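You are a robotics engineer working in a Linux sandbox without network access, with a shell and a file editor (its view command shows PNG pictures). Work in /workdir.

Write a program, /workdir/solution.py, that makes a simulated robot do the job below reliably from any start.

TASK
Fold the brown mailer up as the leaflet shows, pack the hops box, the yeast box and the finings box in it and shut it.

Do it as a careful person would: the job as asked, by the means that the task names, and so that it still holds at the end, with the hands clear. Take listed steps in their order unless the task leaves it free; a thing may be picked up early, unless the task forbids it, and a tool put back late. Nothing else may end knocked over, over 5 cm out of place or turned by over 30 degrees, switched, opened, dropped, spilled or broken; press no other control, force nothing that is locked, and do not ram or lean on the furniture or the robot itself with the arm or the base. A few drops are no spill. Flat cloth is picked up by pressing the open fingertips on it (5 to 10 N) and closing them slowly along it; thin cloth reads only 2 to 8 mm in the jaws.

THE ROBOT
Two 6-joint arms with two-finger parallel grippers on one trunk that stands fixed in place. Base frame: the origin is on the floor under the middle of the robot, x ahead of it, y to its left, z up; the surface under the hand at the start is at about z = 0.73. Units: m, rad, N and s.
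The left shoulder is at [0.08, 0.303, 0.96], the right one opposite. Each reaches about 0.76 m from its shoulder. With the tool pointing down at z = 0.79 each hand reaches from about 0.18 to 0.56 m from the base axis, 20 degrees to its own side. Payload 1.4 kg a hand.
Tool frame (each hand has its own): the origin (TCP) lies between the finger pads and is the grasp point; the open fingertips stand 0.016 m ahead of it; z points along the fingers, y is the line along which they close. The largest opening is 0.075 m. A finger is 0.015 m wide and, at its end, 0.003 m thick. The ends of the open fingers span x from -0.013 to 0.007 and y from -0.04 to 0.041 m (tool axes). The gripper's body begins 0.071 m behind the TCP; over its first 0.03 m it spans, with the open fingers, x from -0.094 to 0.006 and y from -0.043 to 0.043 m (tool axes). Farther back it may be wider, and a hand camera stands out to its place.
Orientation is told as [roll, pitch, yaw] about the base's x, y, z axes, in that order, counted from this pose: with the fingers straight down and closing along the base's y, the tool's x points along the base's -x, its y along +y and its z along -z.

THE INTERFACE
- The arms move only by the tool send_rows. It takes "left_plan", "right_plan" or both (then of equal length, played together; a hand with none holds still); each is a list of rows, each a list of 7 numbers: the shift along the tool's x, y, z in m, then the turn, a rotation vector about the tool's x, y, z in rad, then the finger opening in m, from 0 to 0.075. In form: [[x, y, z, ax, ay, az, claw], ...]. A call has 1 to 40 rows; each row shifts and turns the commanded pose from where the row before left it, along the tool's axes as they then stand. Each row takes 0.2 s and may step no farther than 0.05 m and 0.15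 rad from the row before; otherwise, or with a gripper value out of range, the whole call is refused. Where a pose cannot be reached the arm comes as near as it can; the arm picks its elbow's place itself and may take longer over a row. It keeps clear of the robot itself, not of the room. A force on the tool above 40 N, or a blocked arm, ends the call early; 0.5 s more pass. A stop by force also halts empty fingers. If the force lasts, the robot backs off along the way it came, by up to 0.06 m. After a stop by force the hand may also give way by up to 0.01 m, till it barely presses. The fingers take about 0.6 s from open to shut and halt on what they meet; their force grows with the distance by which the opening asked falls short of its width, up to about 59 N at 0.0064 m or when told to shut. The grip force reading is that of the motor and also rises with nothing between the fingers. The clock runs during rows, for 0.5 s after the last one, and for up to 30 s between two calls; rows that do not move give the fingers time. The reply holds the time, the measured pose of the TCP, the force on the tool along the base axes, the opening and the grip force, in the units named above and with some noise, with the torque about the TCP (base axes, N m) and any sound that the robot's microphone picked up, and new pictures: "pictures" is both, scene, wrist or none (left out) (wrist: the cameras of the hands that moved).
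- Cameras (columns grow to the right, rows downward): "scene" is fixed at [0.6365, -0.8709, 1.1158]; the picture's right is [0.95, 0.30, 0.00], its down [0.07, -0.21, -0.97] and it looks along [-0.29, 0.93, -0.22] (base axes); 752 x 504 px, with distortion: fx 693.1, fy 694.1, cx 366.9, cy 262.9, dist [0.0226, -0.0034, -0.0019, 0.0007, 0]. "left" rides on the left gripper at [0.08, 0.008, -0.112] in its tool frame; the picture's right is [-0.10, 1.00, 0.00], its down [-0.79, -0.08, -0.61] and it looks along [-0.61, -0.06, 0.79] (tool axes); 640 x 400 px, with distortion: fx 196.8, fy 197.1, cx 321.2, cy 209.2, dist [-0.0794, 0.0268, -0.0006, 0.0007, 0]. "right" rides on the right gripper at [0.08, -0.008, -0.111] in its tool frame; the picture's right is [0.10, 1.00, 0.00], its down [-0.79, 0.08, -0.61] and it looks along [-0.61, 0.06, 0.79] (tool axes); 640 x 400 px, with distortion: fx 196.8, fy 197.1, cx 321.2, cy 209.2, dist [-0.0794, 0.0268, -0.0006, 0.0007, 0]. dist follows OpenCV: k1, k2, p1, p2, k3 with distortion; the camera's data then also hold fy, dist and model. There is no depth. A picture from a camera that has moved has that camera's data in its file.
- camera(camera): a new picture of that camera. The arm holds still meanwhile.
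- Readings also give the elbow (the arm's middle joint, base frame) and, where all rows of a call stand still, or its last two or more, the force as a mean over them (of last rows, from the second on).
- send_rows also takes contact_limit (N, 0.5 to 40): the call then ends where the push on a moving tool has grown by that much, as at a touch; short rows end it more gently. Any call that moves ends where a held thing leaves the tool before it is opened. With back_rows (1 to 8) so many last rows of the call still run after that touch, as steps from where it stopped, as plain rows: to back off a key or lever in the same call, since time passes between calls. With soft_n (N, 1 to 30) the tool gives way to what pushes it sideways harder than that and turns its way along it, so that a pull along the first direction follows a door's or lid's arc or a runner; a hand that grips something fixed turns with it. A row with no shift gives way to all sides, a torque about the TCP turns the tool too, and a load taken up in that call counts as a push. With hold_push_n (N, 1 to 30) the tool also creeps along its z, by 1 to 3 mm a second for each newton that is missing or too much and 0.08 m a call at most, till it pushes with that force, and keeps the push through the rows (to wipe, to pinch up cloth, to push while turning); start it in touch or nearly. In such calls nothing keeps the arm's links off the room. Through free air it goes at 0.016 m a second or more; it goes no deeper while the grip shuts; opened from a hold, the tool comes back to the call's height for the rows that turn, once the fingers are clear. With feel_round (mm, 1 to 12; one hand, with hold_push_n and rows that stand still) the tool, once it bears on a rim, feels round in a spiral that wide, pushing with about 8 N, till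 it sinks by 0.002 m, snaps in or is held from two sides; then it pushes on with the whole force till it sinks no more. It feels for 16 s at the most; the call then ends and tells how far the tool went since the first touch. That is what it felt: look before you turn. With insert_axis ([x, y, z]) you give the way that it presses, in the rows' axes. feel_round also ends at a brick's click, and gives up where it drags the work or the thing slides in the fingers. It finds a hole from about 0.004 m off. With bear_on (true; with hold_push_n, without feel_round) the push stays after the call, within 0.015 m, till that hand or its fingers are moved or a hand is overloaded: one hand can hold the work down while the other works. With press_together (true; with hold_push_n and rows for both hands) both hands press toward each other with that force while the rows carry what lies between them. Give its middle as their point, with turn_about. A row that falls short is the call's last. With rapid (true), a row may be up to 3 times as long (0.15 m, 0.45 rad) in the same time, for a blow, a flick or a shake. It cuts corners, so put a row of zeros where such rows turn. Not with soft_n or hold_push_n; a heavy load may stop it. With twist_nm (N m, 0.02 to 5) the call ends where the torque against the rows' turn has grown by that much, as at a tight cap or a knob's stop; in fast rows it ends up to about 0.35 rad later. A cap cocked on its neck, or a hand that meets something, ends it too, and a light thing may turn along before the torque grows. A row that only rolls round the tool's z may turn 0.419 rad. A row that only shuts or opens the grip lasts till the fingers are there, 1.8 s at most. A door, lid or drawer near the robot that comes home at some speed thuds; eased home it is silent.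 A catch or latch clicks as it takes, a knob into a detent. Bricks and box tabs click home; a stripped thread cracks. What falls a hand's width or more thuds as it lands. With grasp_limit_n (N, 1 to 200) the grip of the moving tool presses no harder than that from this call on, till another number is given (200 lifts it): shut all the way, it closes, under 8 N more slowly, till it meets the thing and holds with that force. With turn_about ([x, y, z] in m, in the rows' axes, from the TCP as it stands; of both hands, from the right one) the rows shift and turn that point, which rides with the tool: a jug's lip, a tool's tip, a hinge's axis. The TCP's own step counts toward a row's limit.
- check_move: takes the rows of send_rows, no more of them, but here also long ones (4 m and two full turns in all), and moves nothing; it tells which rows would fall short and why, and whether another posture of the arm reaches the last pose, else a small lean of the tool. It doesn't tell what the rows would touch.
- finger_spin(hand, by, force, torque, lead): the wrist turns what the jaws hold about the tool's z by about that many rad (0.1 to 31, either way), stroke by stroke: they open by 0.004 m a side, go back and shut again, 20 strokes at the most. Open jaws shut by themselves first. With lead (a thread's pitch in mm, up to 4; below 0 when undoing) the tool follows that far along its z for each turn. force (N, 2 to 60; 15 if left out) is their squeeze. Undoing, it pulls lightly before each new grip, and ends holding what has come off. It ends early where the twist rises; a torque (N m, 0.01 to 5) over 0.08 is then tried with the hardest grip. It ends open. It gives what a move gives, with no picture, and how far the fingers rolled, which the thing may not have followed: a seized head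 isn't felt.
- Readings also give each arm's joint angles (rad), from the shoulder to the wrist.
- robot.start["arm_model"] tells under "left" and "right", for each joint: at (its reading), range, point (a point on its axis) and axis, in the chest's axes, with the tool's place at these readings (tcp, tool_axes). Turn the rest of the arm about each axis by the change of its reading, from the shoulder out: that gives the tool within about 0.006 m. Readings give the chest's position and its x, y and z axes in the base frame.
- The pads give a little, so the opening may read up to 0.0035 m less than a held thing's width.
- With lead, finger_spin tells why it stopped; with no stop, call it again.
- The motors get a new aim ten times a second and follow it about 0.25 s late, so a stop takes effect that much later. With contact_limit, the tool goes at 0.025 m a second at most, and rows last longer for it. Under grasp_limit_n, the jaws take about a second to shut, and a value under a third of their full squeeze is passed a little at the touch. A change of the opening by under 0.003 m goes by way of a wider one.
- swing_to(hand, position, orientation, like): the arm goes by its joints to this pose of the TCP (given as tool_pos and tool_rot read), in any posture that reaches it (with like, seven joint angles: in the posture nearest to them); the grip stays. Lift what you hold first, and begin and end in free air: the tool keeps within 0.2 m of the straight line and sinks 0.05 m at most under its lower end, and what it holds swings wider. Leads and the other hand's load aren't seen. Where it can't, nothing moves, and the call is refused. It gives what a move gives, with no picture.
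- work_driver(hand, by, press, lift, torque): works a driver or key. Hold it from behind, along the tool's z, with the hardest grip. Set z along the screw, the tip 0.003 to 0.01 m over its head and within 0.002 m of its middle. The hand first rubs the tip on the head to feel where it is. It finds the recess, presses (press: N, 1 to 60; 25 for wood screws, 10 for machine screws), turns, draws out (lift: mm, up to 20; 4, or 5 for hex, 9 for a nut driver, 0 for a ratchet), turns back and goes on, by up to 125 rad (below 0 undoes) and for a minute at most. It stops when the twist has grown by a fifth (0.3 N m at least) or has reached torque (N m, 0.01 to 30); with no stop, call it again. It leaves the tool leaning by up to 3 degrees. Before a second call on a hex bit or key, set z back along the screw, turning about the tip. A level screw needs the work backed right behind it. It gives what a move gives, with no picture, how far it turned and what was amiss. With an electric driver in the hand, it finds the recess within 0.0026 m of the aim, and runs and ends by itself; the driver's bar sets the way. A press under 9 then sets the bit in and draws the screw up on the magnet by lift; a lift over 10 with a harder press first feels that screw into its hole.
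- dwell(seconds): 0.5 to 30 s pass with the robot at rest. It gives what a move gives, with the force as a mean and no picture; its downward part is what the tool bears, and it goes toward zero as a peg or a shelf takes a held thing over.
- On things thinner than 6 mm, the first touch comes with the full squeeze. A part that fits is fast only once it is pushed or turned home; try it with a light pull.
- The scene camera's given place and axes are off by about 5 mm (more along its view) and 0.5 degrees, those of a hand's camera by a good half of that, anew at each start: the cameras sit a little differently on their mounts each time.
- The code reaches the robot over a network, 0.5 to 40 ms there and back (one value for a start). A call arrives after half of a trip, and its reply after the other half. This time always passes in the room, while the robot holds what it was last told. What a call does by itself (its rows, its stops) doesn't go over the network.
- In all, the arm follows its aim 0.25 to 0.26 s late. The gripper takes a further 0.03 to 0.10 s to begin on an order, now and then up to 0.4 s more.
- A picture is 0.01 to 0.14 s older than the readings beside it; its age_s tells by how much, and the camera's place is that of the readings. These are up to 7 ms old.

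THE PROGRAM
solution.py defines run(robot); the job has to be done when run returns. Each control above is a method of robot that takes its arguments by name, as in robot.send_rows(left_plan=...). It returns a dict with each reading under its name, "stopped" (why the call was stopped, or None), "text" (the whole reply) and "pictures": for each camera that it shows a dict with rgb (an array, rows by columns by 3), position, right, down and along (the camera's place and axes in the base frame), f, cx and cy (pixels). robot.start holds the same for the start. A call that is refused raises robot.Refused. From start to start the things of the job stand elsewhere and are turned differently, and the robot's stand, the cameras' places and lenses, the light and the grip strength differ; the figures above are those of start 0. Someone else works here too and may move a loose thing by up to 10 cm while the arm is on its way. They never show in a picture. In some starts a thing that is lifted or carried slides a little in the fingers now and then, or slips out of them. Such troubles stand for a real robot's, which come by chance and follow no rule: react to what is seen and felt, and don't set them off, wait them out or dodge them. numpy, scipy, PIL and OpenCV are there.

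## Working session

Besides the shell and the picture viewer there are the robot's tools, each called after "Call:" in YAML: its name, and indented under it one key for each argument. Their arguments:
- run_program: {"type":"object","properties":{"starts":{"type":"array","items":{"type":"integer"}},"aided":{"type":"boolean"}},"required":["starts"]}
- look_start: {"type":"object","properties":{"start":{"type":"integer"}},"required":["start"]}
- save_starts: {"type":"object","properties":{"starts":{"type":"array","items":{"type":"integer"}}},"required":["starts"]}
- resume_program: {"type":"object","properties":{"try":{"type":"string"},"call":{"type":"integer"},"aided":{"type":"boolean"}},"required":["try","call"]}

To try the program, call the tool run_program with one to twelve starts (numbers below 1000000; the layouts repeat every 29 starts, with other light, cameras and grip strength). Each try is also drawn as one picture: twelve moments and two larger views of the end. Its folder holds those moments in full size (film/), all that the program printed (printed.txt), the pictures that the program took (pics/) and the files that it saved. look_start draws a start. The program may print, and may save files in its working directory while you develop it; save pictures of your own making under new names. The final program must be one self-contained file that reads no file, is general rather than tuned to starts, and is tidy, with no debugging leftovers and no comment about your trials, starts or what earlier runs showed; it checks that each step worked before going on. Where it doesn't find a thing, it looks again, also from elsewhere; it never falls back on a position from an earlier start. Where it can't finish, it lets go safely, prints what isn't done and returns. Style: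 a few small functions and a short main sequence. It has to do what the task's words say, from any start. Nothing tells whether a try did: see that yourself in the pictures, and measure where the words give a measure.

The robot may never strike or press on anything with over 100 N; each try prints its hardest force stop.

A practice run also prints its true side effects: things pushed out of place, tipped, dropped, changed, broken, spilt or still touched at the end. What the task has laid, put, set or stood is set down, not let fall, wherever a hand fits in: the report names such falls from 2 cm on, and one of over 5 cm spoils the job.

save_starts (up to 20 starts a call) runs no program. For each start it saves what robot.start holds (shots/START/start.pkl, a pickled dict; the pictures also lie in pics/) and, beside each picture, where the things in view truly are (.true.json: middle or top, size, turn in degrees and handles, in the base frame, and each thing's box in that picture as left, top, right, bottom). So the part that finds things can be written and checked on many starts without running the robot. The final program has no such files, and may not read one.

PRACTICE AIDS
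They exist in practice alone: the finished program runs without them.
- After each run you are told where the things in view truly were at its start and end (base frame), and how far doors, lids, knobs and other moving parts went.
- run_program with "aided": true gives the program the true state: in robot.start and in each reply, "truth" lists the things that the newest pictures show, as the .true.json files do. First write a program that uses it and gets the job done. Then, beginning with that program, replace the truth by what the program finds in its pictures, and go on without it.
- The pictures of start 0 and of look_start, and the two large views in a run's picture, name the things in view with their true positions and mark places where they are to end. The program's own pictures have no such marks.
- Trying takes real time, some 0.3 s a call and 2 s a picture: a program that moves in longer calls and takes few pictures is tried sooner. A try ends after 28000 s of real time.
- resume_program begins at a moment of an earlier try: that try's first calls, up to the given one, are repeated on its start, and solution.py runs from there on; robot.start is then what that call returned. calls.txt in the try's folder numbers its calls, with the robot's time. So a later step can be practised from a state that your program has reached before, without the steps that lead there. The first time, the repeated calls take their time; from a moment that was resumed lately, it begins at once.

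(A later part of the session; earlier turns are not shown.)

```bash
cd /workdir; cat src/f_pack.py src/g_shut.py src/h_main.py src/z_dev.py; cat mk dev/x21.py
```

```text
# ---------------------------------------------------------------- the boxes

# Where along v each box goes in the mailer, in the order of packing.
BOX_SLOT = {"hops": 51, "finings": -56, "yeast": -5}
# Places from which the hands look for a box: x, y, z, yaw, lean and pitch of the left one.
LOOKOUTS = ((480, 260, 190, 0, 0, -25), (350, 330, 200, 0, 0, -5), (540, 240, 200, -45, 0, -25), (300, 460, 200, 50, 0, -5))
CARRY_HEIGHT = 50
BESIDE_LID = 215


def side_for(rig, place):
    return LEFT if place[1] > rig.lane else RIGHT


def heading(arm, place):
    return np.degrees(np.arctan2(place[1] - arm.foot[1, 3], place[0] - arm.foot[0, 3]))


def grasp_for(arm, name, place, goal=None):
    """The easiest stop at which a hand can take a box across its width, and then set it down at a goal."""
    def room(stop):
        ends = [stop] if goal is None else [stop, np.r_[goal[:2], 0, goal[2], 0, stop[5:]]]
        return min(0.12, *(arm.room(at_height(end, z)) for end in ends for z in (5, CARRY_HEIGHT)))

    ahead = heading(arm, place)
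    yaw = ahead + (place[2] - ahead + 90) % 180 - 90
    options = sorted(product(range(-24, 25, 8), (0, 5, -5, 9, -9), range(10, -51, -5)),
                     key=lambda option: abs(option[0]) + 3 * abs(option[1]) + abs(option[2] + 25))
    return max((np.r_[place[:2], 5 + abs(lean) / 3, yaw + skew, lean, pitch, min(BOX_SIZE[name][1] + 24 + abs(skew), 75), 0, 0, 0]
                for skew, lean, pitch in options), key=room)


def beside(rig, side, x, y, pitch=-25, opening=0):
    """A stop at carrying height near a place, with the hand turned straight ahead and clear of the standing lid."""
    y = rig.lane + side * max(side * (y - rig.lane), BESIDE_LID)
    return np.array([np.clip(x, 380, 540), y, CARRY_HEIGHT, 0, 0, pitch, opening, 0, 0, 0], float)


def find_box(rig, name):
    """Look for a box on the table, from one place after another."""
    for lookout in LOOKOUTS:
        stops = {side: Mailer((0, rig.lane, 0)).stop(side, *lookout, 75) for side in SIDES}
        travel(rig, stops, pictures="wrist")
        place = spot_box(rig.pictures(), name)
        if place is not None:
            travel(rig, {side: rest_stop(rig, side) for side in SIDES})
            return place
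    raise Trouble(f"the {name} box is not to be seen")


def pick(rig, name, place, goal=None):
    """Take a box that was last seen at a place, after a close look at it; the side of the hand that holds it."""
    for _ in range(6):
        side = side_for(rig, place)
        arm, width = rig.arms[side], BOX_SIZE[name][1]
        grasp = grasp_for(arm, name, place, goal)
        near = beside(rig, side, *grasp[[0, 1, 5, 6]])
        rig.move({side: [rest_stop(rig, side), at_height(near, 70), at_height(grasp, CARRY_HEIGHT)]}, pictures="wrist")
        seen = spot_box(rig.pictures(), name)
        report_box(name, seen, grasp)  #D
        if seen is not None and np.linalg.norm(seen[:2] - place[:2]) < 20 and abs(sin(seen[2] - place[2])) < 0.3:
            grasp[[0, 1, 3]] += *(seen - place)[:2], (seen[2] - place[2] + 90) % 180 - 90
            with suppress(Interrupted):
                rig.move({side: [at_height(grasp, 25), grasp] + [opened(grasp, 0)] * 7}, speed=40, grasp_limit_n=25)
                rig.move({side: [opened(at_height(grasp, 40), 0), opened(near, 0)]}, speed=120)
                check_grip(rig, side, width - 6, width + 4)
                return side
        rig.move({side: [arm.standing(75)] * 3 + [at_height(arm.standing(75), CARRY_HEIGHT), near, rest_stop(rig, side)]},
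                 grasp_limit_n=200)
        place = find_box(rig, name) if seen is None else seen
    raise Trouble(f"the {name} box cannot be picked up")


def set_down(rig, side, name, stop, up):
    """Lower the box in a hand to a stop, let it go and rise to another stop."""
    width = BOX_SIZE[name][1]
    check_grip(rig, side, width - 6, width + 4)
    rig.move({side: [stop]}, speed=30)  #D set
    rig.move({side: [opened(stop, width + 5)] * 3 + [opened(up, width + 5)]}, speed=80, grasp_limit_n=200)


def choose_lane(rig, mailer, free):
    """Choose the lane so that the blank has room on the table; how far ahead it is to lie while it is flat."""
    def cost(place):
        x, y = place
        flat = cells_under_blank((x + 12, y, 0)) & (GRID[..., 0] > x - 30)
        return np.sum((flat | cells_in(WORK_X - 60, WORK_X + 70, y - 275, y + 275)) & ~free) + abs(y) - x / 2

    x, rig.lane = min(product(range(265, 326, 10), range(-80, 81, 10)), key=cost)
    return x


def cells_in(near, far, right, left):
    return cells_under(list(product((near, far), (right, left))))


def cells_under_box(name, place):
    return cells_under(carry(on_table(*place), CORNERS * BOX_SIZE[name]))


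def clear_the_way(rig, mailer, boxes, free, x):
    """Set aside each box that the card or the hands would sweep, or that the standing lid would bar the way to."""
    y = rig.lane
    busy = np.any([cells_under_blank(place) for place in np.linspace(mailer.place, (x, y, 0), 9)]
                  + [cells_in(x - 135, TIPPING_X + 75, y - 255, y + 255), cells_in(x + 165, x + 285, y, y + 245),
                     cells_in(WORK_X - 35, WORK_X + 55, y - 300, y + 300)], axis=0)
    for name in sorted(boxes, key=lambda name: -abs(boxes[name][1] - y)):
        for _ in range(3):
            arm = rig.arms[side_for(rig, boxes[name])]
            grasp = grasp_for(arm, name, boxes[name])
            camera = carry(hand_frame(grasp), CAMERA_END)
            barred = abs(grasp[1] - y) < 175 or abs(grasp[5] + 30) > 10 or camera[0] < WORK_X + 150 and abs(camera[1] - y) < 190
            if not barred and not (cells_under_box(name, boxes[name]) & busy).any():
                break
            others = np.any([cells_under_box(other, place) for other, place in boxes.items() if other != name], axis=0)
            try:
                boxes[name] = park(rig, name, boxes[name], free & ~busy & ~grown(others, 25))
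                break
            except Interrupted:
                let_go(rig)
                boxes[name] = find_box(rig, name)


def park(rig, name, place, free):
    """Move a box to the nearest free spot within easy reach; its place there."""
    arm = rig.arms[side_for(rig, place)]
    room = cv2.distanceTransform(np.uint8(free), cv2.DIST_L2, 5) * 5
    reach = np.linalg.norm((GRID - arm.foot[:3, 3])[..., :2], axis=2)
    lack = (np.maximum(50 - room, 0) + np.maximum(BESIDE_LID - arm.side * (GRID[..., 1] - rig.lane), 0)
            + np.maximum(np.abs(reach - 470) - 130, 0) + np.maximum(330 - GRID[..., 0], 0))
    cost = lack ** 2 + np.linalg.norm(GRID[..., :2] - place[:2], axis=2)
    spot = GRID[np.unravel_index(cost.argmin(), cost.shape)]
    goal = np.r_[spot[:2], heading(arm, spot)]
    note("park", name, place, goal, lack.ravel()[cost.argmin()])  #D
    side = pick(rig, name, place, goal)
    stop = np.r_[goal[:2], 5, goal[2], 0, rig.arms[side].stop[5:]]
    rig.move({side: [at_height(stop, CARRY_HEIGHT), at_height(stop, 20)]}, speed=120)
    set_down(rig, side, name, stop, at_height(stop, CARRY_HEIGHT))
    rig.move({side: [rest_stop(rig, side)]})
    return goal


def put_in(rig, mailer, side, name):
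    """Set the box that a hand holds down in the mailer."""
    def inside(z, opening=0):
        rise = max(z - 20, 0)
        return mailer.stop(side, -6 - 0.6 * (pitch + 25) - 0.1 * rise, (v - sin(lean) * rise) * side, z, 0, lean * side, pitch, opening)

    width, v, pitch = BOX_SIZE[name][1], BOX_SLOT[name], rig.arms[side].stop[5]
    lean = v / 5
    rig.move({side: [mailer.stop(side, -10, BESIDE_LID, CARRY_HEIGHT, 0, 0, pitch), mailer.stop(side, -35, 190, 100, 0, 0, pitch),
                     mailer.stop(side, -35, v * side * 0.7, 100, 0, lean * side, pitch), inside(90), inside(30)]}, speed=150)
    set_down(rig, side, name, inside(8 + abs(sin(lean)) * width / 2), inside(30))
    rig.move({side: [inside(95, width)]})


def pack(rig, mailer, name, place):
    """Put a box in the mailer and see from above that it lies there."""
    for _ in range(3):
        side = pick(rig, name, place)
        attempt(rig, mailer, {}, put_in, side, name)
        above = mailer.stop(side, -12, -15, 140, -90, 0, 0, 75)
        rig.move({side: [at_height(above, 170), above], -side: [rest_stop(rig, -side)] * 2}, pictures="wrist")
        seen = spot_box(rig.pictures(), name, 3)
        report_box(name, seen, mailer.place)  #D
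        if seen is not None and np.linalg.norm(seen[:2] - mailer.place[:2]) < 80:
            return
        rig.move({side: [rest_stop(rig, side)]})
        place = find_box(rig, name)
    raise Trouble(f"the {name} box does not stay in the hand")


# ---------------------------------------------------------------- shutting

def tuck_wings(rig, mailer):
    """Take both wings in the jaws, turn them in and lower the lid till the side walls hold them."""
    def on_wings(*steps):
        return {side: [mailer.stop_on(side, dict(back=90, lid=lid, wing=wing or mailer.folds["wing", side] + 10),
                                      (210 + 0.77 * off, 127 + 0.64 * off, 1.5), (0, -90, 54), opening, push=(0, 0, -force))
                       for lid, wing, off, opening, force in steps] for side in SIDES}

    lid = mailer.folds["lid"] + mailer.folds["back"] - 90
    travel(rig, {side: stops[0] for side, stops in on_wings((lid, None, 60, 60, 0)).items()})
    rig.move(on_wings(*[(lid, None, 0, opening, 0) for opening in (60, 30, 0, 0, 0, 0)]), speed=100)  #D wings pinched
    for side in SIDES:
        check_grip(rig, side)
    mailer.place = np.array([WORK_X + 8, rig.lane, 0.0])
    rig.move(on_wings((-10, None, 0, 0, 3), (-10, 50, 0, 0, 3), (-3, 75, 0, 0, 3), (3, 94, 0, 0, 3)), speed=80)  #D turned
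    rig.move(on_wings(*[(lid, 94, 0, 0, 3) for lid in (12, 20, 30, 40)]), speed=50)  #D lowered
    rig.wait(6)
    rig.move(on_wings(*[(35, 88, 0, opening, 0) for opening in (0, 20, 20, 20)], (30, 88, 45, 20, 0), (25, 50, 55, 20, 0)))


def around_wing(mailer, side, lid=33, off=0, lean=-90, opening=62, force=0):
    """A stop for jaws with the lid on one pad, or so far off it, and the edge of its wing on the other."""
    return mailer.stop_on(side, dict(back=90, lid=lid), (202, 72, -off), (0, lean, 20), opening, 1, (0, 0, -force))


def hold_by_wing(rig, mailer, side):
    """Take the half shut lid and its wing between the jaws."""
    travel(rig, {side: around_wing(mailer, side, mailer.folds["lid"], 20, -108, 75)})
    rig.move({side: [around_wing(mailer, side, lean=lean, opening=75) for lean in (-106, -100, -90)]
              + [opened(around_wing(mailer, side), 50)] * 4 + [opened(around_wing(mailer, side, force=7), 50)]},
             speed=60, grasp_limit_n=20)  #D wing held


def shut_lid(rig, mailer, side):
    """With one finger on the tuck flap and one on the lid, lead the flap in behind the front wall."""
    def astride_crease(lid, tuck, along, lean, gap, on_flap=0, on_lid=0):
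        opening = np.clip((along * sin(tuck) + 1.5 * (1 - cos(tuck)) + gap) / cos(lid - lean), 30, 75)
        u = 61.4 - 119.7 * sin(lid) - along * sin(lid + tuck) + 1.5 * cos(lid + tuck)
        z = 70.5 + 119.7 * cos(lid) + along * cos(lid + tuck) + 1.5 * sin(lid + tuck)
        push = (-on_flap * cos(lid + tuck) - on_lid * cos(lid), 0, -on_flap * sin(lid + tuck) - on_lid * sin(lid))
        return mailer.stop(side, u, 32, z, -90, lean, -30, opening, -1, push)

    def on_top(lid, lean, opening, force=2):
        return mailer.stop(side, 61.4 - 88 * sin(lid) + 1.5 * cos(lid), 32, 72 + 88 * cos(lid), -90, lean, -30, opening, 1, (0, 0, -force))

    hold_by_wing(rig, mailer, -side)
    travel(rig, {side: astride_crease(33, -25, 52, -8, 20)}, 240)
    for steps in (((33, -3, 51, -15, 20, 0), (33, 14, 51, -15, 20, 4), (33, 27, 50, -15, 20, 4.5), (33, 40, 50, -12, 20, 4.5)),
                  ((33, 55, 49, -3, 20, 4.5), (33, 70, 48, 8, 20, 4.5)),
                  ((33, 90, 46, 12, 12, 5), (33, 110, 44, 10, 6, 5)),
                  ((33, 121, 43, 8, 4, 5), (33, 132, 42, 8, 0, 5))):
        rig.move({side: [astride_crease(*step) for step in steps]}, speed=60)  #D tuck
    rig.wait(6)
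    rig.move({side: [astride_crease(33, 130, 42, 8, 0, 0, 1)]})
    rig.move({-side: [around_wing(mailer, -side, lean=lean, opening=75) for lean in (-90, -90, -100, -106)]
              + [around_wing(mailer, -side, 33, 20, -108, 75), rest_stop(rig, -side)]})  #D alone
    for steps in (((44, 129, 41, 17, 0, 0, 3), (55, 128, 40, 26, 0, 0, 3)), ((66, 122, 37, 30, 0, 0, 3), (71, 108, 30, 24, 0, 0, 3))):
        rig.move({side: [astride_crease(*step) for step in steps]}, speed=60)  #D lid
    rig.move({side: [on_top(72, 12, 55), on_top(76, 3, 65), on_top(84, 0, 70), on_top(92, 0, 70, 3)]}, speed=40)  #D pressed
    rig.wait(8)
    rig.move({side: [on_top(84, 0, 70, 0), at_height(on_top(84, 0, 70), 140)]}, speed=60)  #D free


def shut(rig, mailer):
    """Turn the wings in, then the tuck flap, and press the lid down."""
    wings = {("wing", side): (72, 104) for side in SIDES}
    achieve(rig, mailer, "the wings do not go in", {"lid": (16, 48)} | wings, tuck_wings)
    achieve(rig, mailer, "the lid does not stay shut", {"lid": (83, 97), "tuck": (80, 104)}, shut_lid, LEFT)


# ---------------------------------------------------------------- the job

def prepare(rig):
    """Find everything and make room; the mailer, lying flat in its lane, and the places of the boxes."""
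    for side in sorted(SIDES, key=lambda side: -side * rig.arms[side].stop[1]):
        rig.swing(side, np.array([340, 260 * side, 200, 0, 0, -10, 75, 0, 0, 0.0]))
    mailer, pictures = survey(rig)
    bare = map_table(rig, mailer, pictures)
    boxes = {name: spot_box(pictures, name) for name in BOX_SLOT}
    boxes = {name: find_box(rig, name) if place is None else place for name, place in boxes.items()}
    covered = np.any([cells_under_blank(mailer.place)] + [cells_under_box(*box) for box in boxes.items()], axis=0)
    free = bare | grown(covered, 15)
    x = choose_lane(rig, mailer, free)
    note("lane", x, rig.lane)  #D
    clear_the_way(rig, mailer, boxes, free, x)
    look(rig, mailer)
    slide(rig, mailer, x)
    return mailer, boxes


def run(robot):
    rig, undone = Rig(robot), ["folding the mailer", *(f"packing the {name} box" for name in BOX_SLOT), "shutting it"]
    try:
        mailer, boxes = prepare(rig)
        fold_up(rig, mailer)
        del undone[0]
        for name, place in boxes.items():
            pack(rig, mailer, name, place)
            del undone[0]
        shut(rig, mailer)
        print("The mailer is folded, packed and shut.")
    except (Trouble, robot.Refused) as trouble:
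        let_go(rig)
        print(f"Stopped because {trouble}. Not done: {', '.join(undone)}.")

# ---- dev
LOCAL=False
import os,pickle,time,traceback,sys,linecache,itertools
np.set_printoptions(precision=1,suppress=True,linewidth=220)
START=int(os.getcwd().split('start')[-1].split('/')[0]) if 'start' in os.getcwd() else -1
RUN=os.path.basename(os.getcwd())
TN={'front wall':'front','back wall':'back','lid':'lid','tuck flap':'tuck'}
for _s in SIDES:
    for _a,_b in (('front ear','front ear'),('back ear','back ear'),('outer wall','outer'),('wall top','top'),('inner wall','inner'),('lid wing','wing')): TN[SIDE_NAME[_s]+' '+_a]=(_b,_s)
def short(k): return k[:2].upper() if isinstance(k,str) else SIDE_NAME[k[1]][0]+''.join(w[0] for w in k[0].split())
class D:
    log=[];folds=dict.fromkeys(PANELS,0.0);place=np.zeros(3);tilt=0;z=0;n=0;things={};seen=set();G=np.eye(4);m=None;rig=None;probe='scene';boxes={}
def gauged(t,off=0):
    F=D.G@on_table(t['centre'][0]*1000,t['centre'][1]*1000,t['yaw']+off);return np.r_[F[:2,3],np.degrees(np.arctan2(F[1,0],F[0,0]))]
def note(*a):
    a=[x.round().astype(int) if isinstance(x,np.ndarray) else x for x in a]
    print(D.n,*a,**({} if LOCAL else dict(file=open('notes.txt','a'))))
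_take=Rig.take
def take(self,reply):
    _take(self,reply);D.n+=1;D.rig=self;D.seen=set()
    if 'truth' in reply and (reply['pictures'] or LOCAL):
        for t in reply['truth']:
            n=t['name'].replace('brown mailer ','');D.things[n]=t;D.seen.add(TN.get(n,n))
            if n in TN: D.folds[TN[n]]=t['now']
            if n=='brown mailer': D.place=gauged(t,90);D.tilt=t['tilt'];D.z=t['centre'][2]*1000-731
    extra=[l for l in reply['text'].split('\n') if l and not l.startswith(('t:','left_','right_','chest','left joints','right joints','stops so far'))]
    if extra: note('  #',' / '.join(extra).replace('approached as far as the arm can: ','')[:200])
    D.log.append(dict(n=D.n,t=reply['t'],folds=dict(D.folds),place=D.place,tilt=D.tilt,z=D.z,seen=D.seen,pictures=self.pictures(),tips={s:a.tip for s,a in self.arms.items()},stops={s:a.stop for s,a in self.arms.items()},opening={s:a.opening for s,a in self.arms.items()},force={s:reply[a.name+'_ft_force'] for s,a in self.arms.items()},things=dict(D.things)))
Rig.take=take
_move=Rig.move
def move(self,ways,**kw):
    f=sys._getframe(1);line=linecache.getline(f.f_code.co_filename,next(itertools.islice(f.f_code.co_positions(),f.f_lasti//2,None))[1]);tag=line.partition('#D ')[2].strip()
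    if tag and D.probe and 'pictures' not in kw: kw['pictures']=D.probe
    _move(self,ways,**kw)
    if tag: show(self,D.m,tag,*[s for s in SIDES if s in ways or self.arms[s].stop[7:].any()])
Rig.move=move
def show(rig,m,tag,*sides):
    M=np.linalg.inv(on_table(*m.place));out=[]
    for s in sides:
        a=rig.arms[s];out.append('%s e%s w%.0f F%.0f'%(a.name[0],(M[:3,:3]@(a.tip[:3,3]-a.stop[:3])).round(0).astype(int),a.opening,np.linalg.norm(rig.reply[a.name+'_ft_force'])))
    if 'brown mailer' in D.seen: out+=['m',np.r_[carry(M,[*D.place[:2],0])[:2],D.place[2]-m.place[2]]]+(['tilt',D.tilt] if D.tilt else [])
    note(' ',tag,*out,' '.join('%s=%.0f'%(short(k),v) for k,v in D.folds.items() if k in D.seen and abs(v)>2.5 and not (k[0] in ('front ear','back ear','outer','top','inner') and abs(v-90)<7)))
def report(m,share,ranges):
    D.m=m;D.log[-1]['m']=(m.place,dict(m.folds))
    note('look t%d %.2f'%(D.rig.reply['t'],share),m.place,*(['err',m.place-D.place] if 'brown mailer' in D.seen else []),' '.join('%s %.0f%s'%(short(k),m.folds[k],'(%+.0f)'%(m.folds[k]-D.folds[k]) if k in D.seen and abs(m.folds[k]-D.folds[k])>2.5 else '') for k in ranges))
    if not LOCAL: pickle.dump(({s:a.__dict__ for s,a in D.rig.arms.items()},D.rig.lane,D.G,D.folds,m.__dict__,D.things),open('state_%d.pkl'%D.n,'wb'))
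def report_box(name,seen,ref):
    t=D.things.get(name+' box');e=None
    if seen is not None and name+' box' in D.seen: e=seen-gauged(t);e[2]=(e[2]+90)%180-90
    note(name,seen,'err',e,ref[:7])
def restore(robot,run,n):
    import glob
    rig=Rig(robot);m=D.m=Mailer((0,0,0));A,rig.lane,D.G,D.folds,m.__dict__,D.things=pickle.load(open(glob.glob('/workdir/runs/%03d_start%d/state_%d.pkl'%(run,START,n))[0],'rb'))
    for s in SIDES: rig.arms[s].__dict__.update(A[s])
    D.n=n-1;rig.take(robot.start);return rig,m
_survey=survey
def survey(rig):
    m,P=_survey(rig);D.m=m
    if 'brown mailer' in D.things: D.G=np.eye(4);D.G=on_table(*m.place)@np.linalg.inv(on_table(*gauged(D.things['brown mailer'],90)));D.place=m.place.copy()
    pickle.dump(({s:a.trim for s,a in rig.arms.items()},m.place,[freeze(p) for p in P]),open('/workdir/cache/cal2_%d.pkl'%START,'wb'))
    for e in D.log: e['pictures']=[]
    return m,P
def freeze(p): return dict(rgb=p.rgb,lens=p.lens,distortion=p.distortion,mount=p.camera(),name=p.arm.name if p.arm else 'scene')
job=run
def run(robot):
    try: trial(robot)
    except Exception: traceback.print_exc(limit=-2)
    pickle.dump([{**e,'pictures':[freeze(p) for p in e['pictures']]} for e in D.log],open('log.pkl','wb'))
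#!/bin/bash
cat /workdir/src/[a-z]_*.py /workdir/dev/$1.py > /workdir/solution.py; python -m py_compile /workdir/solution.py
def trial(robot):
    if not LOCAL: return job(robot)
    rig,m=begin(robot);slide(rig,m,OPT.get('x1',325));fold_up(rig,m)
    if OPT.get('boxes'):
        for n in BOX_SLOT: pack(rig,m,n,spot_box(0,n))
    shut(rig,m)
```

```bash
cd /workdir; cat src/b_card.py src/c_things.py
```

```text
# ---------------------------------------------------------------- the mailer

def both_halves(half):
    return half + [(u, -v) for u, v in half[::-1]]


def cut_panels():
    """Each panel of the blank: its parent, a point of its crease, the way it extends, its outline."""
    panels = {
        "base": (None, (0, 0), (1, 0), both_halves([(61.4, 98.3), (-61.4, 98.3)])),
        "front": ("base", (-61.4, 0), (-1, 0), both_halves([(-61.4, 95), (-130.3, 95)])),
        "back": ("base", (61.4, 0), (1, 0), both_halves([(61.4, 95), (130.4, 95)])),
        "lid": ("back", (130.4, 0), (1, 0), both_halves([(130.4, 87), (250.1, 87)])),
        "tuck": ("lid", (250.1, 0), (1, 0), both_halves([(250.1, 83), (292, 82), (302, 79), (309, 72), (312, 62)]))}
    ear = [(64.5, 95), (64.5, 150), (68, 153.5), (113, 153.5), (126.5, 131), (129.5, 95)]
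    inner = [(58, 174.3), (55.5, 242), (44, 242), (43, 245.5), (22, 245.5), (21, 242)]
    wing = [(134, 87), (137, 106), (146, 120), (162, 135), (182, 148), (222, 148), (243, 87)]
    for side in SIDES:
        for name, parent, crease, outline in (
                ("front ear", "front", 95, [(-u, v) for u, v in ear]),
                ("back ear", "back", 95, ear),
                ("outer", "base", 98.3, [(62, 98.3), (62, 167.3), (-62, 167.3), (-62, 98.3)]),
                ("top", ("outer", side), 167.3, [(58, 167.3), (58, 174.3), (-58, 174.3), (-58, 167.3)]),
                ("inner", ("top", side), 174.3, inner + [(-u, v) for u, v in inner[::-1]]),
                ("wing", "lid", 87, wing)):
            panels[name, side] = parent, (0, crease * side), (0, side), [(u, v * side) for u, v in outline]
    return panels


def rim_of(outline, spacing=5):
    """Points along an outline and the outward direction at each."""
    corners = np.array(outline, float)
    sense = np.sign(cv2.contourArea(corners.astype(np.float32), oriented=True))
    points, normals = [], []
    for a, b in zip(corners, np.roll(corners, -1, 0)):
        length = np.linalg.norm(b - a)
        count = int(length / spacing) if length > 7.5 else 0
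        for k in range(count):
            points.append((*(a + (b - a) * (k + 0.5) / count), 1.5))
            normals.append(np.array([b[1] - a[1], a[0] - b[0], 0]) * sense / length)
    return np.array(points), np.array(normals)


PANELS = cut_panels()
RIMS = {name: rim_of(panel[3]) for name, panel in PANELS.items()}
HULLS = {name: rim_of(cv2.convexHull(np.float32(panel[3]))[:, 0], 7.5) for name, panel in PANELS.items()}
HULLS = {name: np.unique(np.c_[n, (p * n).sum(1)].round(4), axis=0) for name, (p, n) in HULLS.items()}


class Mailer:
    """Where the mailer lies (x, y, yaw) and how far each crease is folded."""

    def __init__(self, place, folds=None):
        self.place = np.array(place, float)
        self.folds = dict(folds or dict.fromkeys(PANELS, 0.0))

    def frames(self):
        """For each panel, the frame that takes it from the flat blank to where it is."""
        frames = {None: on_table(*self.place)}
        for name, (parent, crease, way, _) in PANELS.items():
            axes = turned(np.radians(self.folds[name]) * np.array([way[1], -way[0], 0]))
            pivot = np.array([*crease, 1.5])
            frames[name] = frames[parent] @ frame(pivot - axes @ pivot, axes)
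        del frames[None]
        return frames

    def rims(self):
        """Points on the panels' rims, with the outward direction and the face's normal at each."""
        parts = [(carry(matrix, RIMS[name][0]), RIMS[name][1] @ matrix[:3, :3].T,
                  np.tile(matrix[:3, 2], (len(RIMS[name][0]), 1))) for name, matrix in self.frames().items()]
        return [np.concatenate(column) for column in zip(*parts)]

    def hit(self, eye, points):
        """How far beyond each point the ray from the eye first meets card."""
        nearest = np.full(len(points), np.inf)
        for name, matrix in self.frames().items():
            start, rays = carry(np.linalg.inv(matrix), eye), (points - eye) @ matrix[:3, :3]
            reach = (1.5 - start[2]) / (rays[:, 2] + 1e-9)
            spots = start + rays * reach[:, None]
            met = (reach > 0) & (spots @ HULLS[name][:, :3].T < HULLS[name][:, 3] + 0.5).all(1)
            nearest[met] = np.minimum(nearest, reach)[met]
        return (nearest - 1) * np.linalg.norm(points - eye, axis=1)

    def stop(self, side, u, v, z, yaw=0, lean=0, pitch=0, opening=0, finger=0, push=(0, 0, 0)):
        """A stop for a hand, given for the left side in the mailer's axes and mirrored for the right.

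        With finger +1 or -1 the place is that of the pad on the hand's +y or -y side."""
        middle = np.array([u, v, z]) - hand_axes(yaw, lean, pitch)[:, 1] * finger * opening / 2
        place = carry(on_table(*self.place), middle * (1, side, 1))
        force = on_table(*self.place)[:3, :3] @ np.multiply(push, (1, side, 1))
        return np.r_[place, self.place[2] + yaw * side, lean * side, pitch, opening, force]

    def stop_on(self, side, folds, point, angles, opening=0, finger=0, push=(0, 0, 0)):
        """A stop that is given on the flat blank and goes along with the last of these folded panels."""
        folds = {name if name in PANELS else (name, LEFT): angle for name, angle in folds.items()}
        panel = Mailer((0, 0, 0), dict.fromkeys(PANELS, 0) | folds).frames()[list(folds)[-1]]
        axes = panel[:3, :3] @ hand_axes(*angles) @ FINGERS_DOWN
        return self.stop(side, *carry(panel, point), *Rotation.from_matrix(axes).as_euler("ZXY", degrees=True),
                         opening, finger, push)


# ---------------------------------------------------------------- seeing the card

class Edges:
    """The edges in a picture that may have card behind them, sorted by the way they face."""

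    def __init__(self, picture):
        shade = picture.logs[..., 1:].mean(2)
        slope = np.stack([cv2.Sobel(shade, -1, 1, 0), cv2.Sobel(shade, -1, 0, 1)]) / 8
        size = np.hypot(*slope)
        least = 1000 * max(0.016, 2.2 * np.percentile(size, 35))
        y, x = np.nonzero(cv2.Canny(*np.int16(slope * 1000), least, 1.8 * least, L2gradient=True))
        pixels, facing = np.c_[x, y], (slope[:, y, x] / size[y, x]).T
        before, after = sample(size, pixels - facing), sample(size, pixels + facing)
        spots = pixels + facing * np.clip((after - before) / (4 * size[y, x] - 2 * (before + after) + 1e-9), -0.7, 0.7)[:, None]
        dark, light = (sample(picture.logs, spots + step * facing) @ [[1, 1], [0, -1], [-1, 0]] for step in (-2.5, 2.5))
        warm = dark[:, 0] > 0.22
        likely = np.r_[warm, warm & (light[:, 0] > 0.22) & (np.abs(dark[:, 1] - light[:, 1] - 0.08) > 0.045)]
        pixels, self.spots, facing = np.r_[pixels, pixels][likely], np.r_[spots, spots][likely], np.r_[facing, -facing][likely]
        self.nearest = np.zeros((16, *size.shape), np.min_scalar_type(len(pixels)))
        for k, nearest in enumerate(self.nearest):
            members = np.flatnonzero(facing @ (cos(22.5 * k), sin(22.5 * k)) > cos(24))
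            index = np.full(size.shape, -1)
            index[0, 0], index[pixels[members, 1], pixels[members, 0]] = 0, members
            labels = cv2.distanceTransformWithLabels(np.uint8(index < 0), cv2.DIST_L2, 5, labelType=cv2.DIST_LABEL_PIXEL)[1]
            nearest[:] = index[index >= 0][labels - 1]

    def near(self, pixels, facing):
        """For each pixel, the nearest edge that faces the same way."""
        way = np.round(np.arctan2(facing[..., 1], facing[..., 0]) * 8 / np.pi).astype(int)
        x, y = np.moveaxis(np.clip(pixels + 0.5, 0, np.array(self.nearest.shape[:0:-1]) - 1).astype(int), -1, 0)
        return self.spots[self.nearest[way, y, x]]


class Outline:
    """The rims of the card that should show in a picture, each paired with the nearest edge in it."""

    def __init__(self, picture, camera, mailer):
        points, outward, faces = mailer.rims()
        eye = camera[:3, 3]
        along = np.cross(outward, faces)
        beyond = np.cross(along, points - eye)
        beyond *= (np.sign((beyond * outward).sum(1)) / np.linalg.norm(beyond, axis=1))[:, None]
        along *= np.sign((np.cross(beyond, along) * (points - eye)).sum(1))[:, None]
        offsets = faces * 1.5 * np.sign((faces * beyond).sum(1))[:, None]
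        points = points + offsets
        index = np.flatnonzero(picture.shows(picture.project(camera, points)))
        for margin in (1.5, 5):
            index = index[mailer.hit(eye, (points + beyond * margin)[index]) > 12]
        self.picture, self.index, self.offsets = picture, index, offsets[index]
        self.ends = np.array([points[index], (points + along)[index]])
        self.facing, self.found, self.gaps = self.pair(camera, self.ends)
        self.lengths = np.minimum(np.linalg.norm(np.subtract(*picture.project(camera, self.ends)), axis=1) * 2, 1)

    def pair(self, camera, ends):
        """For short pieces of rim: the way they face in the picture, the nearest edges and how far off those are."""
        pixels, onward = self.picture.project(camera, ends)
        facing = (onward - pixels)[..., ::-1] * (1, -1)
        facing /= np.linalg.norm(facing, axis=-1, keepdims=True) + 1e-9
        found = self.picture.edges.near(pixels, facing)
        return facing, found, np.linalg.norm(found - pixels, axis=-1)

    def misses(self, camera, points, within):
        """How far (pixels) the rim points are from their edges, leaving out those that found none near by."""
        pixels = self.picture.project(camera, points[self.index] + self.offsets)
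        return ((pixels - self.found) * self.facing).sum(1)[self.gaps < within]


def robust_fit(misses, values, usual, spread, noise, outlier=1, rounds=4):
    """Values that make the misses small, heeding outliers little, and their covariance."""
    for _ in range(rounds):
        now = misses(values)
        slopes = np.array([(misses(values + step) - now) / step.sum() for step in np.diag(spread * 1e-3)]).T
        weights = 1 / (noise ** 2 + (now / outlier) ** 2)
        covariance = np.linalg.inv(slopes.T @ (slopes * weights[:, None]) + np.diag(spread ** -2.0))
        values = values - covariance @ (slopes.T @ (weights * now) + (values - usual) / spread ** 2)
    return values, covariance


def search(pictures, mailer, reach, swing, step=10):
    """Move the mailer to the place, within so many mm and degrees, where its outline best fits the pictures."""
    outlines = [Outline(picture, picture.camera(), mailer) for picture in pictures]
    steps = np.arange(-reach, reach + 1, step)
    shifts = np.stack(np.meshgrid(steps, steps, 0), -1).reshape(-1, 3)
    places, scores = [], []
    for turn in np.arange(-swing, swing + 0.1, step * 0.4):
        motion = on_table(*(mailer.place + (0, 0, turn))) @ np.linalg.inv(on_table(*mailer.place))
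        gaps = [outline.pair(outline.picture.camera(), carry(motion, outline.ends[:, None, ::2]) + shifts[:, None])[2]
                for outline in outlines]
        places.extend(mailer.place + shifts + (0, 0, turn))
        scores.extend((1 / (1 + (np.hstack(gaps) / (0.45 * step)) ** 2)).sum(1))
    mailer.place = places[np.argmax(scores)]


def support(pictures, mailer, blur=1.5):
    """How much of the outline finds an edge in the pictures, and how much of it should show."""
    outlines = [Outline(picture, picture.camera(), mailer) for picture in pictures]
    return np.sum([(outline.lengths @ np.exp(-(outline.gaps / blur) ** 2 / 2), outline.lengths.sum()) for outline in outlines], 0)


def merit(pictures, mailer, blur=1.5):
    return support(pictures, mailer, blur) @ (1, -0.35)


def refine(pictures, mailer, names):
    """Adjust the mailer's place and these folds till its outline lies on the edges near by."""
    def posed(values):
        return Mailer(values[:3], mailer.folds | dict(zip(names, values[3:])))

    def misses(values):
        points = posed(values).rims()[0]
        return np.concatenate([outline.misses(camera, points, within) for outline, camera in zip(outlines, cameras)])

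    values = usual = np.r_[mailer.place, [mailer.folds[name] for name in names]]
    cameras = [picture.camera() for picture in pictures]
    for within in (6, 4, 2.5):
        outlines = [Outline(picture, camera, posed(values)) for picture, camera in zip(pictures, cameras)]
        values, _ = robust_fit(misses, values, usual, np.full(len(values), 5.0), within / 3, rounds=2)
    return posed(values)


def track(pictures, mailer, ranges, reach=40):
    """The mailer as the pictures show it, within reach of where it was and with folds within these ranges."""
    mailer = Mailer(mailer.place, mailer.folds)
    search(pictures, mailer, reach, 0.4 * min(reach, 100), 8)
    for blur in (2.5, 1.5):
        mailer = refine(pictures, mailer, ranges)
        for name, (low, high) in ranges.items():
            options = [Mailer(mailer.place, mailer.folds | {name: angle}) for angle in np.arange(low, high, 4)]
            mailer = max(options + [mailer], key=lambda option: merit(pictures, option, blur))
    return refine(pictures, mailer, ranges)


def place_camera(picture, mailer):
    """Where the camera truly is, going by the flat blank: its frame, the covariance, the edges that agree."""
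    camera, points, error = picture.camera(), mailer.rims()[0], np.zeros(6)
    for within in (24, 20, 16, 12, 8, 5, 3, 2):
        outline = Outline(picture, camera @ nudge(error), mailer)
        spread = np.r_[[12] * 3, [0.05] * 3] * (0.45 if within > 6 else 1)
        error, covariance = robust_fit(lambda x: outline.misses(camera @ nudge(x), points, within), error, 0, spread,
                                       max(0.5, within / 6))
    return camera @ nudge(error), covariance, int((outline.gaps < 1.2).sum())


def finger_marks(picture):
    """Points on the fingertips, in the hand's frame, with the pixels at which they show."""
    for finger in (1, -1):
        mark = np.array([7.2, finger * (picture.opening / 2 + 1.1), -3])
        x, y = np.round(picture.project(picture.mount, mark)).astype(int) - 14
        crop = cv2.resize(picture.rgb[y:y + 28, x:x + 28].max(2).astype(np.float32), None, fx=5, fy=5,
                          interpolation=cv2.INTER_CUBIC)
        dark, light = np.percentile(crop[-20:], 8), np.median(crop[:50])
        mask = crop < (dark + light) / 2
        top = np.argmax(mask.sum(1) >= 6)
        if light > 2 * dark and 5 < top < 120 and 6 <= mask[top + 6].sum() < 40:
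            yield mark, np.array([x, y]) + (np.array([np.flatnonzero(mask[top + 6]).mean(), top]) - 2) / 5


def calibrate(rig, mailer, sightings):
    """Fit both arms' errors and the blank's place to pictures of the flat blank.

    A sighting is a picture, the camera's frame in the mailer's axes and that frame's covariance."""
    arms, size = list(rig.arms.values()), len(TRIM_USUAL)
    slack = np.diag(np.r_[[0.4] * 3, [0.0015] * 3] ** 2)
    weights = [np.linalg.cholesky(np.linalg.inv(4 * covariance + slack)).T for _, _, covariance in sightings]
    marks = [(picture, *mark) for picture, _, _ in sightings if picture.opening > 70 for mark in finger_marks(picture)]

    def misses(values):
        trims = {arm: TRIM_USUAL + TRIM_SPREAD * values[k * size:(k + 1) * size] for k, arm in enumerate(arms)}
        blank = on_table(*(mailer.place + values[-3:]))
        views = [weight @ difference(blank @ camera, picture.camera(trims[picture.arm]))
                 for (picture, camera, _), weight in zip(sightings, weights)]
        tips = [(picture.project(picture.mount @ nudge(trims[picture.arm][12:18]), mark) - pixel) / 0.5
                for picture, mark, pixel in marks]
        return np.concatenate(views + tips)

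    values = np.concatenate([(arm.trim - TRIM_USUAL) / TRIM_SPREAD for arm in arms] + [np.zeros(3)])
    for outlier in (30, 6, 3, 2.5):
        values, _ = robust_fit(misses, values, 0, np.r_[np.ones(2 * size), 50, 50, 10], 1, outlier, rounds=1)
    for k, arm in enumerate(arms):
        arm.trim = TRIM_USUAL + TRIM_SPREAD * values[k * size:(k + 1) * size]
    quality = np.median(np.abs(misses(values)))
    mailer.place += values[-3:]
    return quality


# ---------------------------------------------------------------- seeing the table and the boxes

GRID = np.stack(np.meshgrid(np.arange(0, 900, 5.0), np.arange(-600, 650, 5.0), 0, indexing="ij"), -1)[:, :, 0]
CORNERS = np.array([(x, y, z) for z in (0, 1) for x, y in ((-0.5, -0.5), (0.5, -0.5), (0.5, 0.5), (-0.5, 0.5))])
BOX_SIZE = {"hops": (74, 48, 17), "finings": (56, 38, 16), "yeast": (64, 44, 16)}


def grown(cells, mm):
    return cv2.distanceTransform(np.uint8(~cells), cv2.DIST_L2, 5) * 5 <= mm


def cells_under(points):
    """The cells of the grid within the hull of some points."""
    hull = cv2.convexHull(np.int32(np.round((np.asarray(points)[:, 1::-1] - GRID[0, 0, 1::-1]) / 5)))
    return cv2.fillConvexPoly(np.zeros(GRID.shape[:2], np.uint8), hull, 1) > 0


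def cells_under_blank(place):
    return np.any([cells_under(carry(on_table(*place), points)) for points, _ in RIMS.values()], axis=0)


def tints(picture):
    """How much redder than green, and how much greener than blue, each pixel is."""
    return picture.logs[..., :2] - picture.logs[..., 1:]


def map_table(rig, mailer, pictures):
    """The cells where bare table shows. Each arm learns the table's tint in its camera."""
    blank = cells_under_blank(mailer.place)
    around = grown(blank, 35) & ~grown(blank, 10)
    bare, seen, table_tints = 0.0, 0.5, {arm: [] for arm in rig.arms.values()}
    for picture in pictures:
        camera = picture.camera()
        pixels = picture.project(camera, GRID)
        tint, shade = sample(cv2.blur(tints(picture), (3, 3)), pixels), sample(picture.logs[..., 1], pixels)
        shown = picture.shows(pixels) & (np.linalg.norm(GRID - camera[:3, 3], axis=2) < 3 * camera[2, 3])
        warm = tint.sum(2) > 0.18
        table = around & shown & warm
        if table.sum() > 100:
            table_tints[picture.arm].append(np.median(tint[table], axis=0))
            light = shade > np.median(shade[table]) - 0.65
            bare += shown & light & (np.abs(tint - table_tints[picture.arm][-1]) < (0.045, 0.09)).all(2)
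            seen += shown & (light | warm)
    for arm, found in table_tints.items():
        arm.table_tint = np.median(found, axis=0)
    return cv2.medianBlur(np.uint8(bare / seen > 0.45), 5) > 0


def fit_box(picture, name, patch, floor):
    """The place at which a box covers a patch of pixels best, and by about how many mm that is in doubt."""
    camera = picture.camera()
    ways = np.array([cos(np.arange(0, 360, 15)), sin(np.arange(0, 360, 15))])

    def misses(values):
        corners = carry(on_table(*values[:3]), CORNERS * BOX_SIZE[name]) + (0, 0, floor)
        return (picture.project(camera, corners) @ ways).max(0) + values[3] - (patch @ ways).max(0)

    ray = camera[:3, :3] @ np.r_[cv2.undistortPoints(patch.mean(0), picture.lens, picture.distortion).ravel(), 1]
    distance = (camera[2, 3] - floor - 10) / max(-ray[2], 1e-3)
    scale = distance * np.linalg.norm(ray) / picture.lens[0, 0]
    guesses = [np.r_[(camera[:3, 3] + ray * distance)[:2], yaw, 0] for yaw in (0, 45, 90, 135)]
    fits = [robust_fit(misses, guess, guess, np.array([30, 30, 30, 0.15]), 0.5, 4, rounds=5)[0] for guess in guesses]
    best = min(fits, key=lambda values: np.linalg.norm(misses(values)))
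    return best[:3], scale * np.hypot(np.sqrt(np.mean(misses(best) ** 2)), 0.5)


def spot_box(pictures, name, floor=0):
    """The place (x, y, yaw) of a box, from the picture that shows it best; None if none shows it whole."""
    fits = [(None, 2.8)]
    for picture in pictures:
        red, yellow = np.moveaxis(tints(picture) - picture.arm.table_tint, 2, 0)
        green = (red < -0.2) & (yellow > -0.12)
        colours = {"hops": green, "finings": red - np.maximum(yellow, 0) > 0.24, "yeast": yellow - 1.2 * np.abs(red) > 0.14}
        count, labels, stats, _ = cv2.connectedComponentsWithStats(cv2.morphologyEx(np.uint8(colours[name]), cv2.MORPH_CLOSE, np.ones((3, 3))))
        for label in np.flatnonzero((stats[:, 4] > 90) & (stats[:, 4] < 20000)):
            patch = np.argwhere(labels == label)[:, ::-1]
            beside = cv2.dilate(np.uint8(labels == label), np.ones((13, 13))) > (labels == label)
            if picture.shows(patch, 1).all() and green[beside].mean() < 0.3:
                fits.append(fit_box(picture, name, patch, floor))
    D.fits = fits  #D
    return min(fits, key=lambda fit: fit[1])[0]
```

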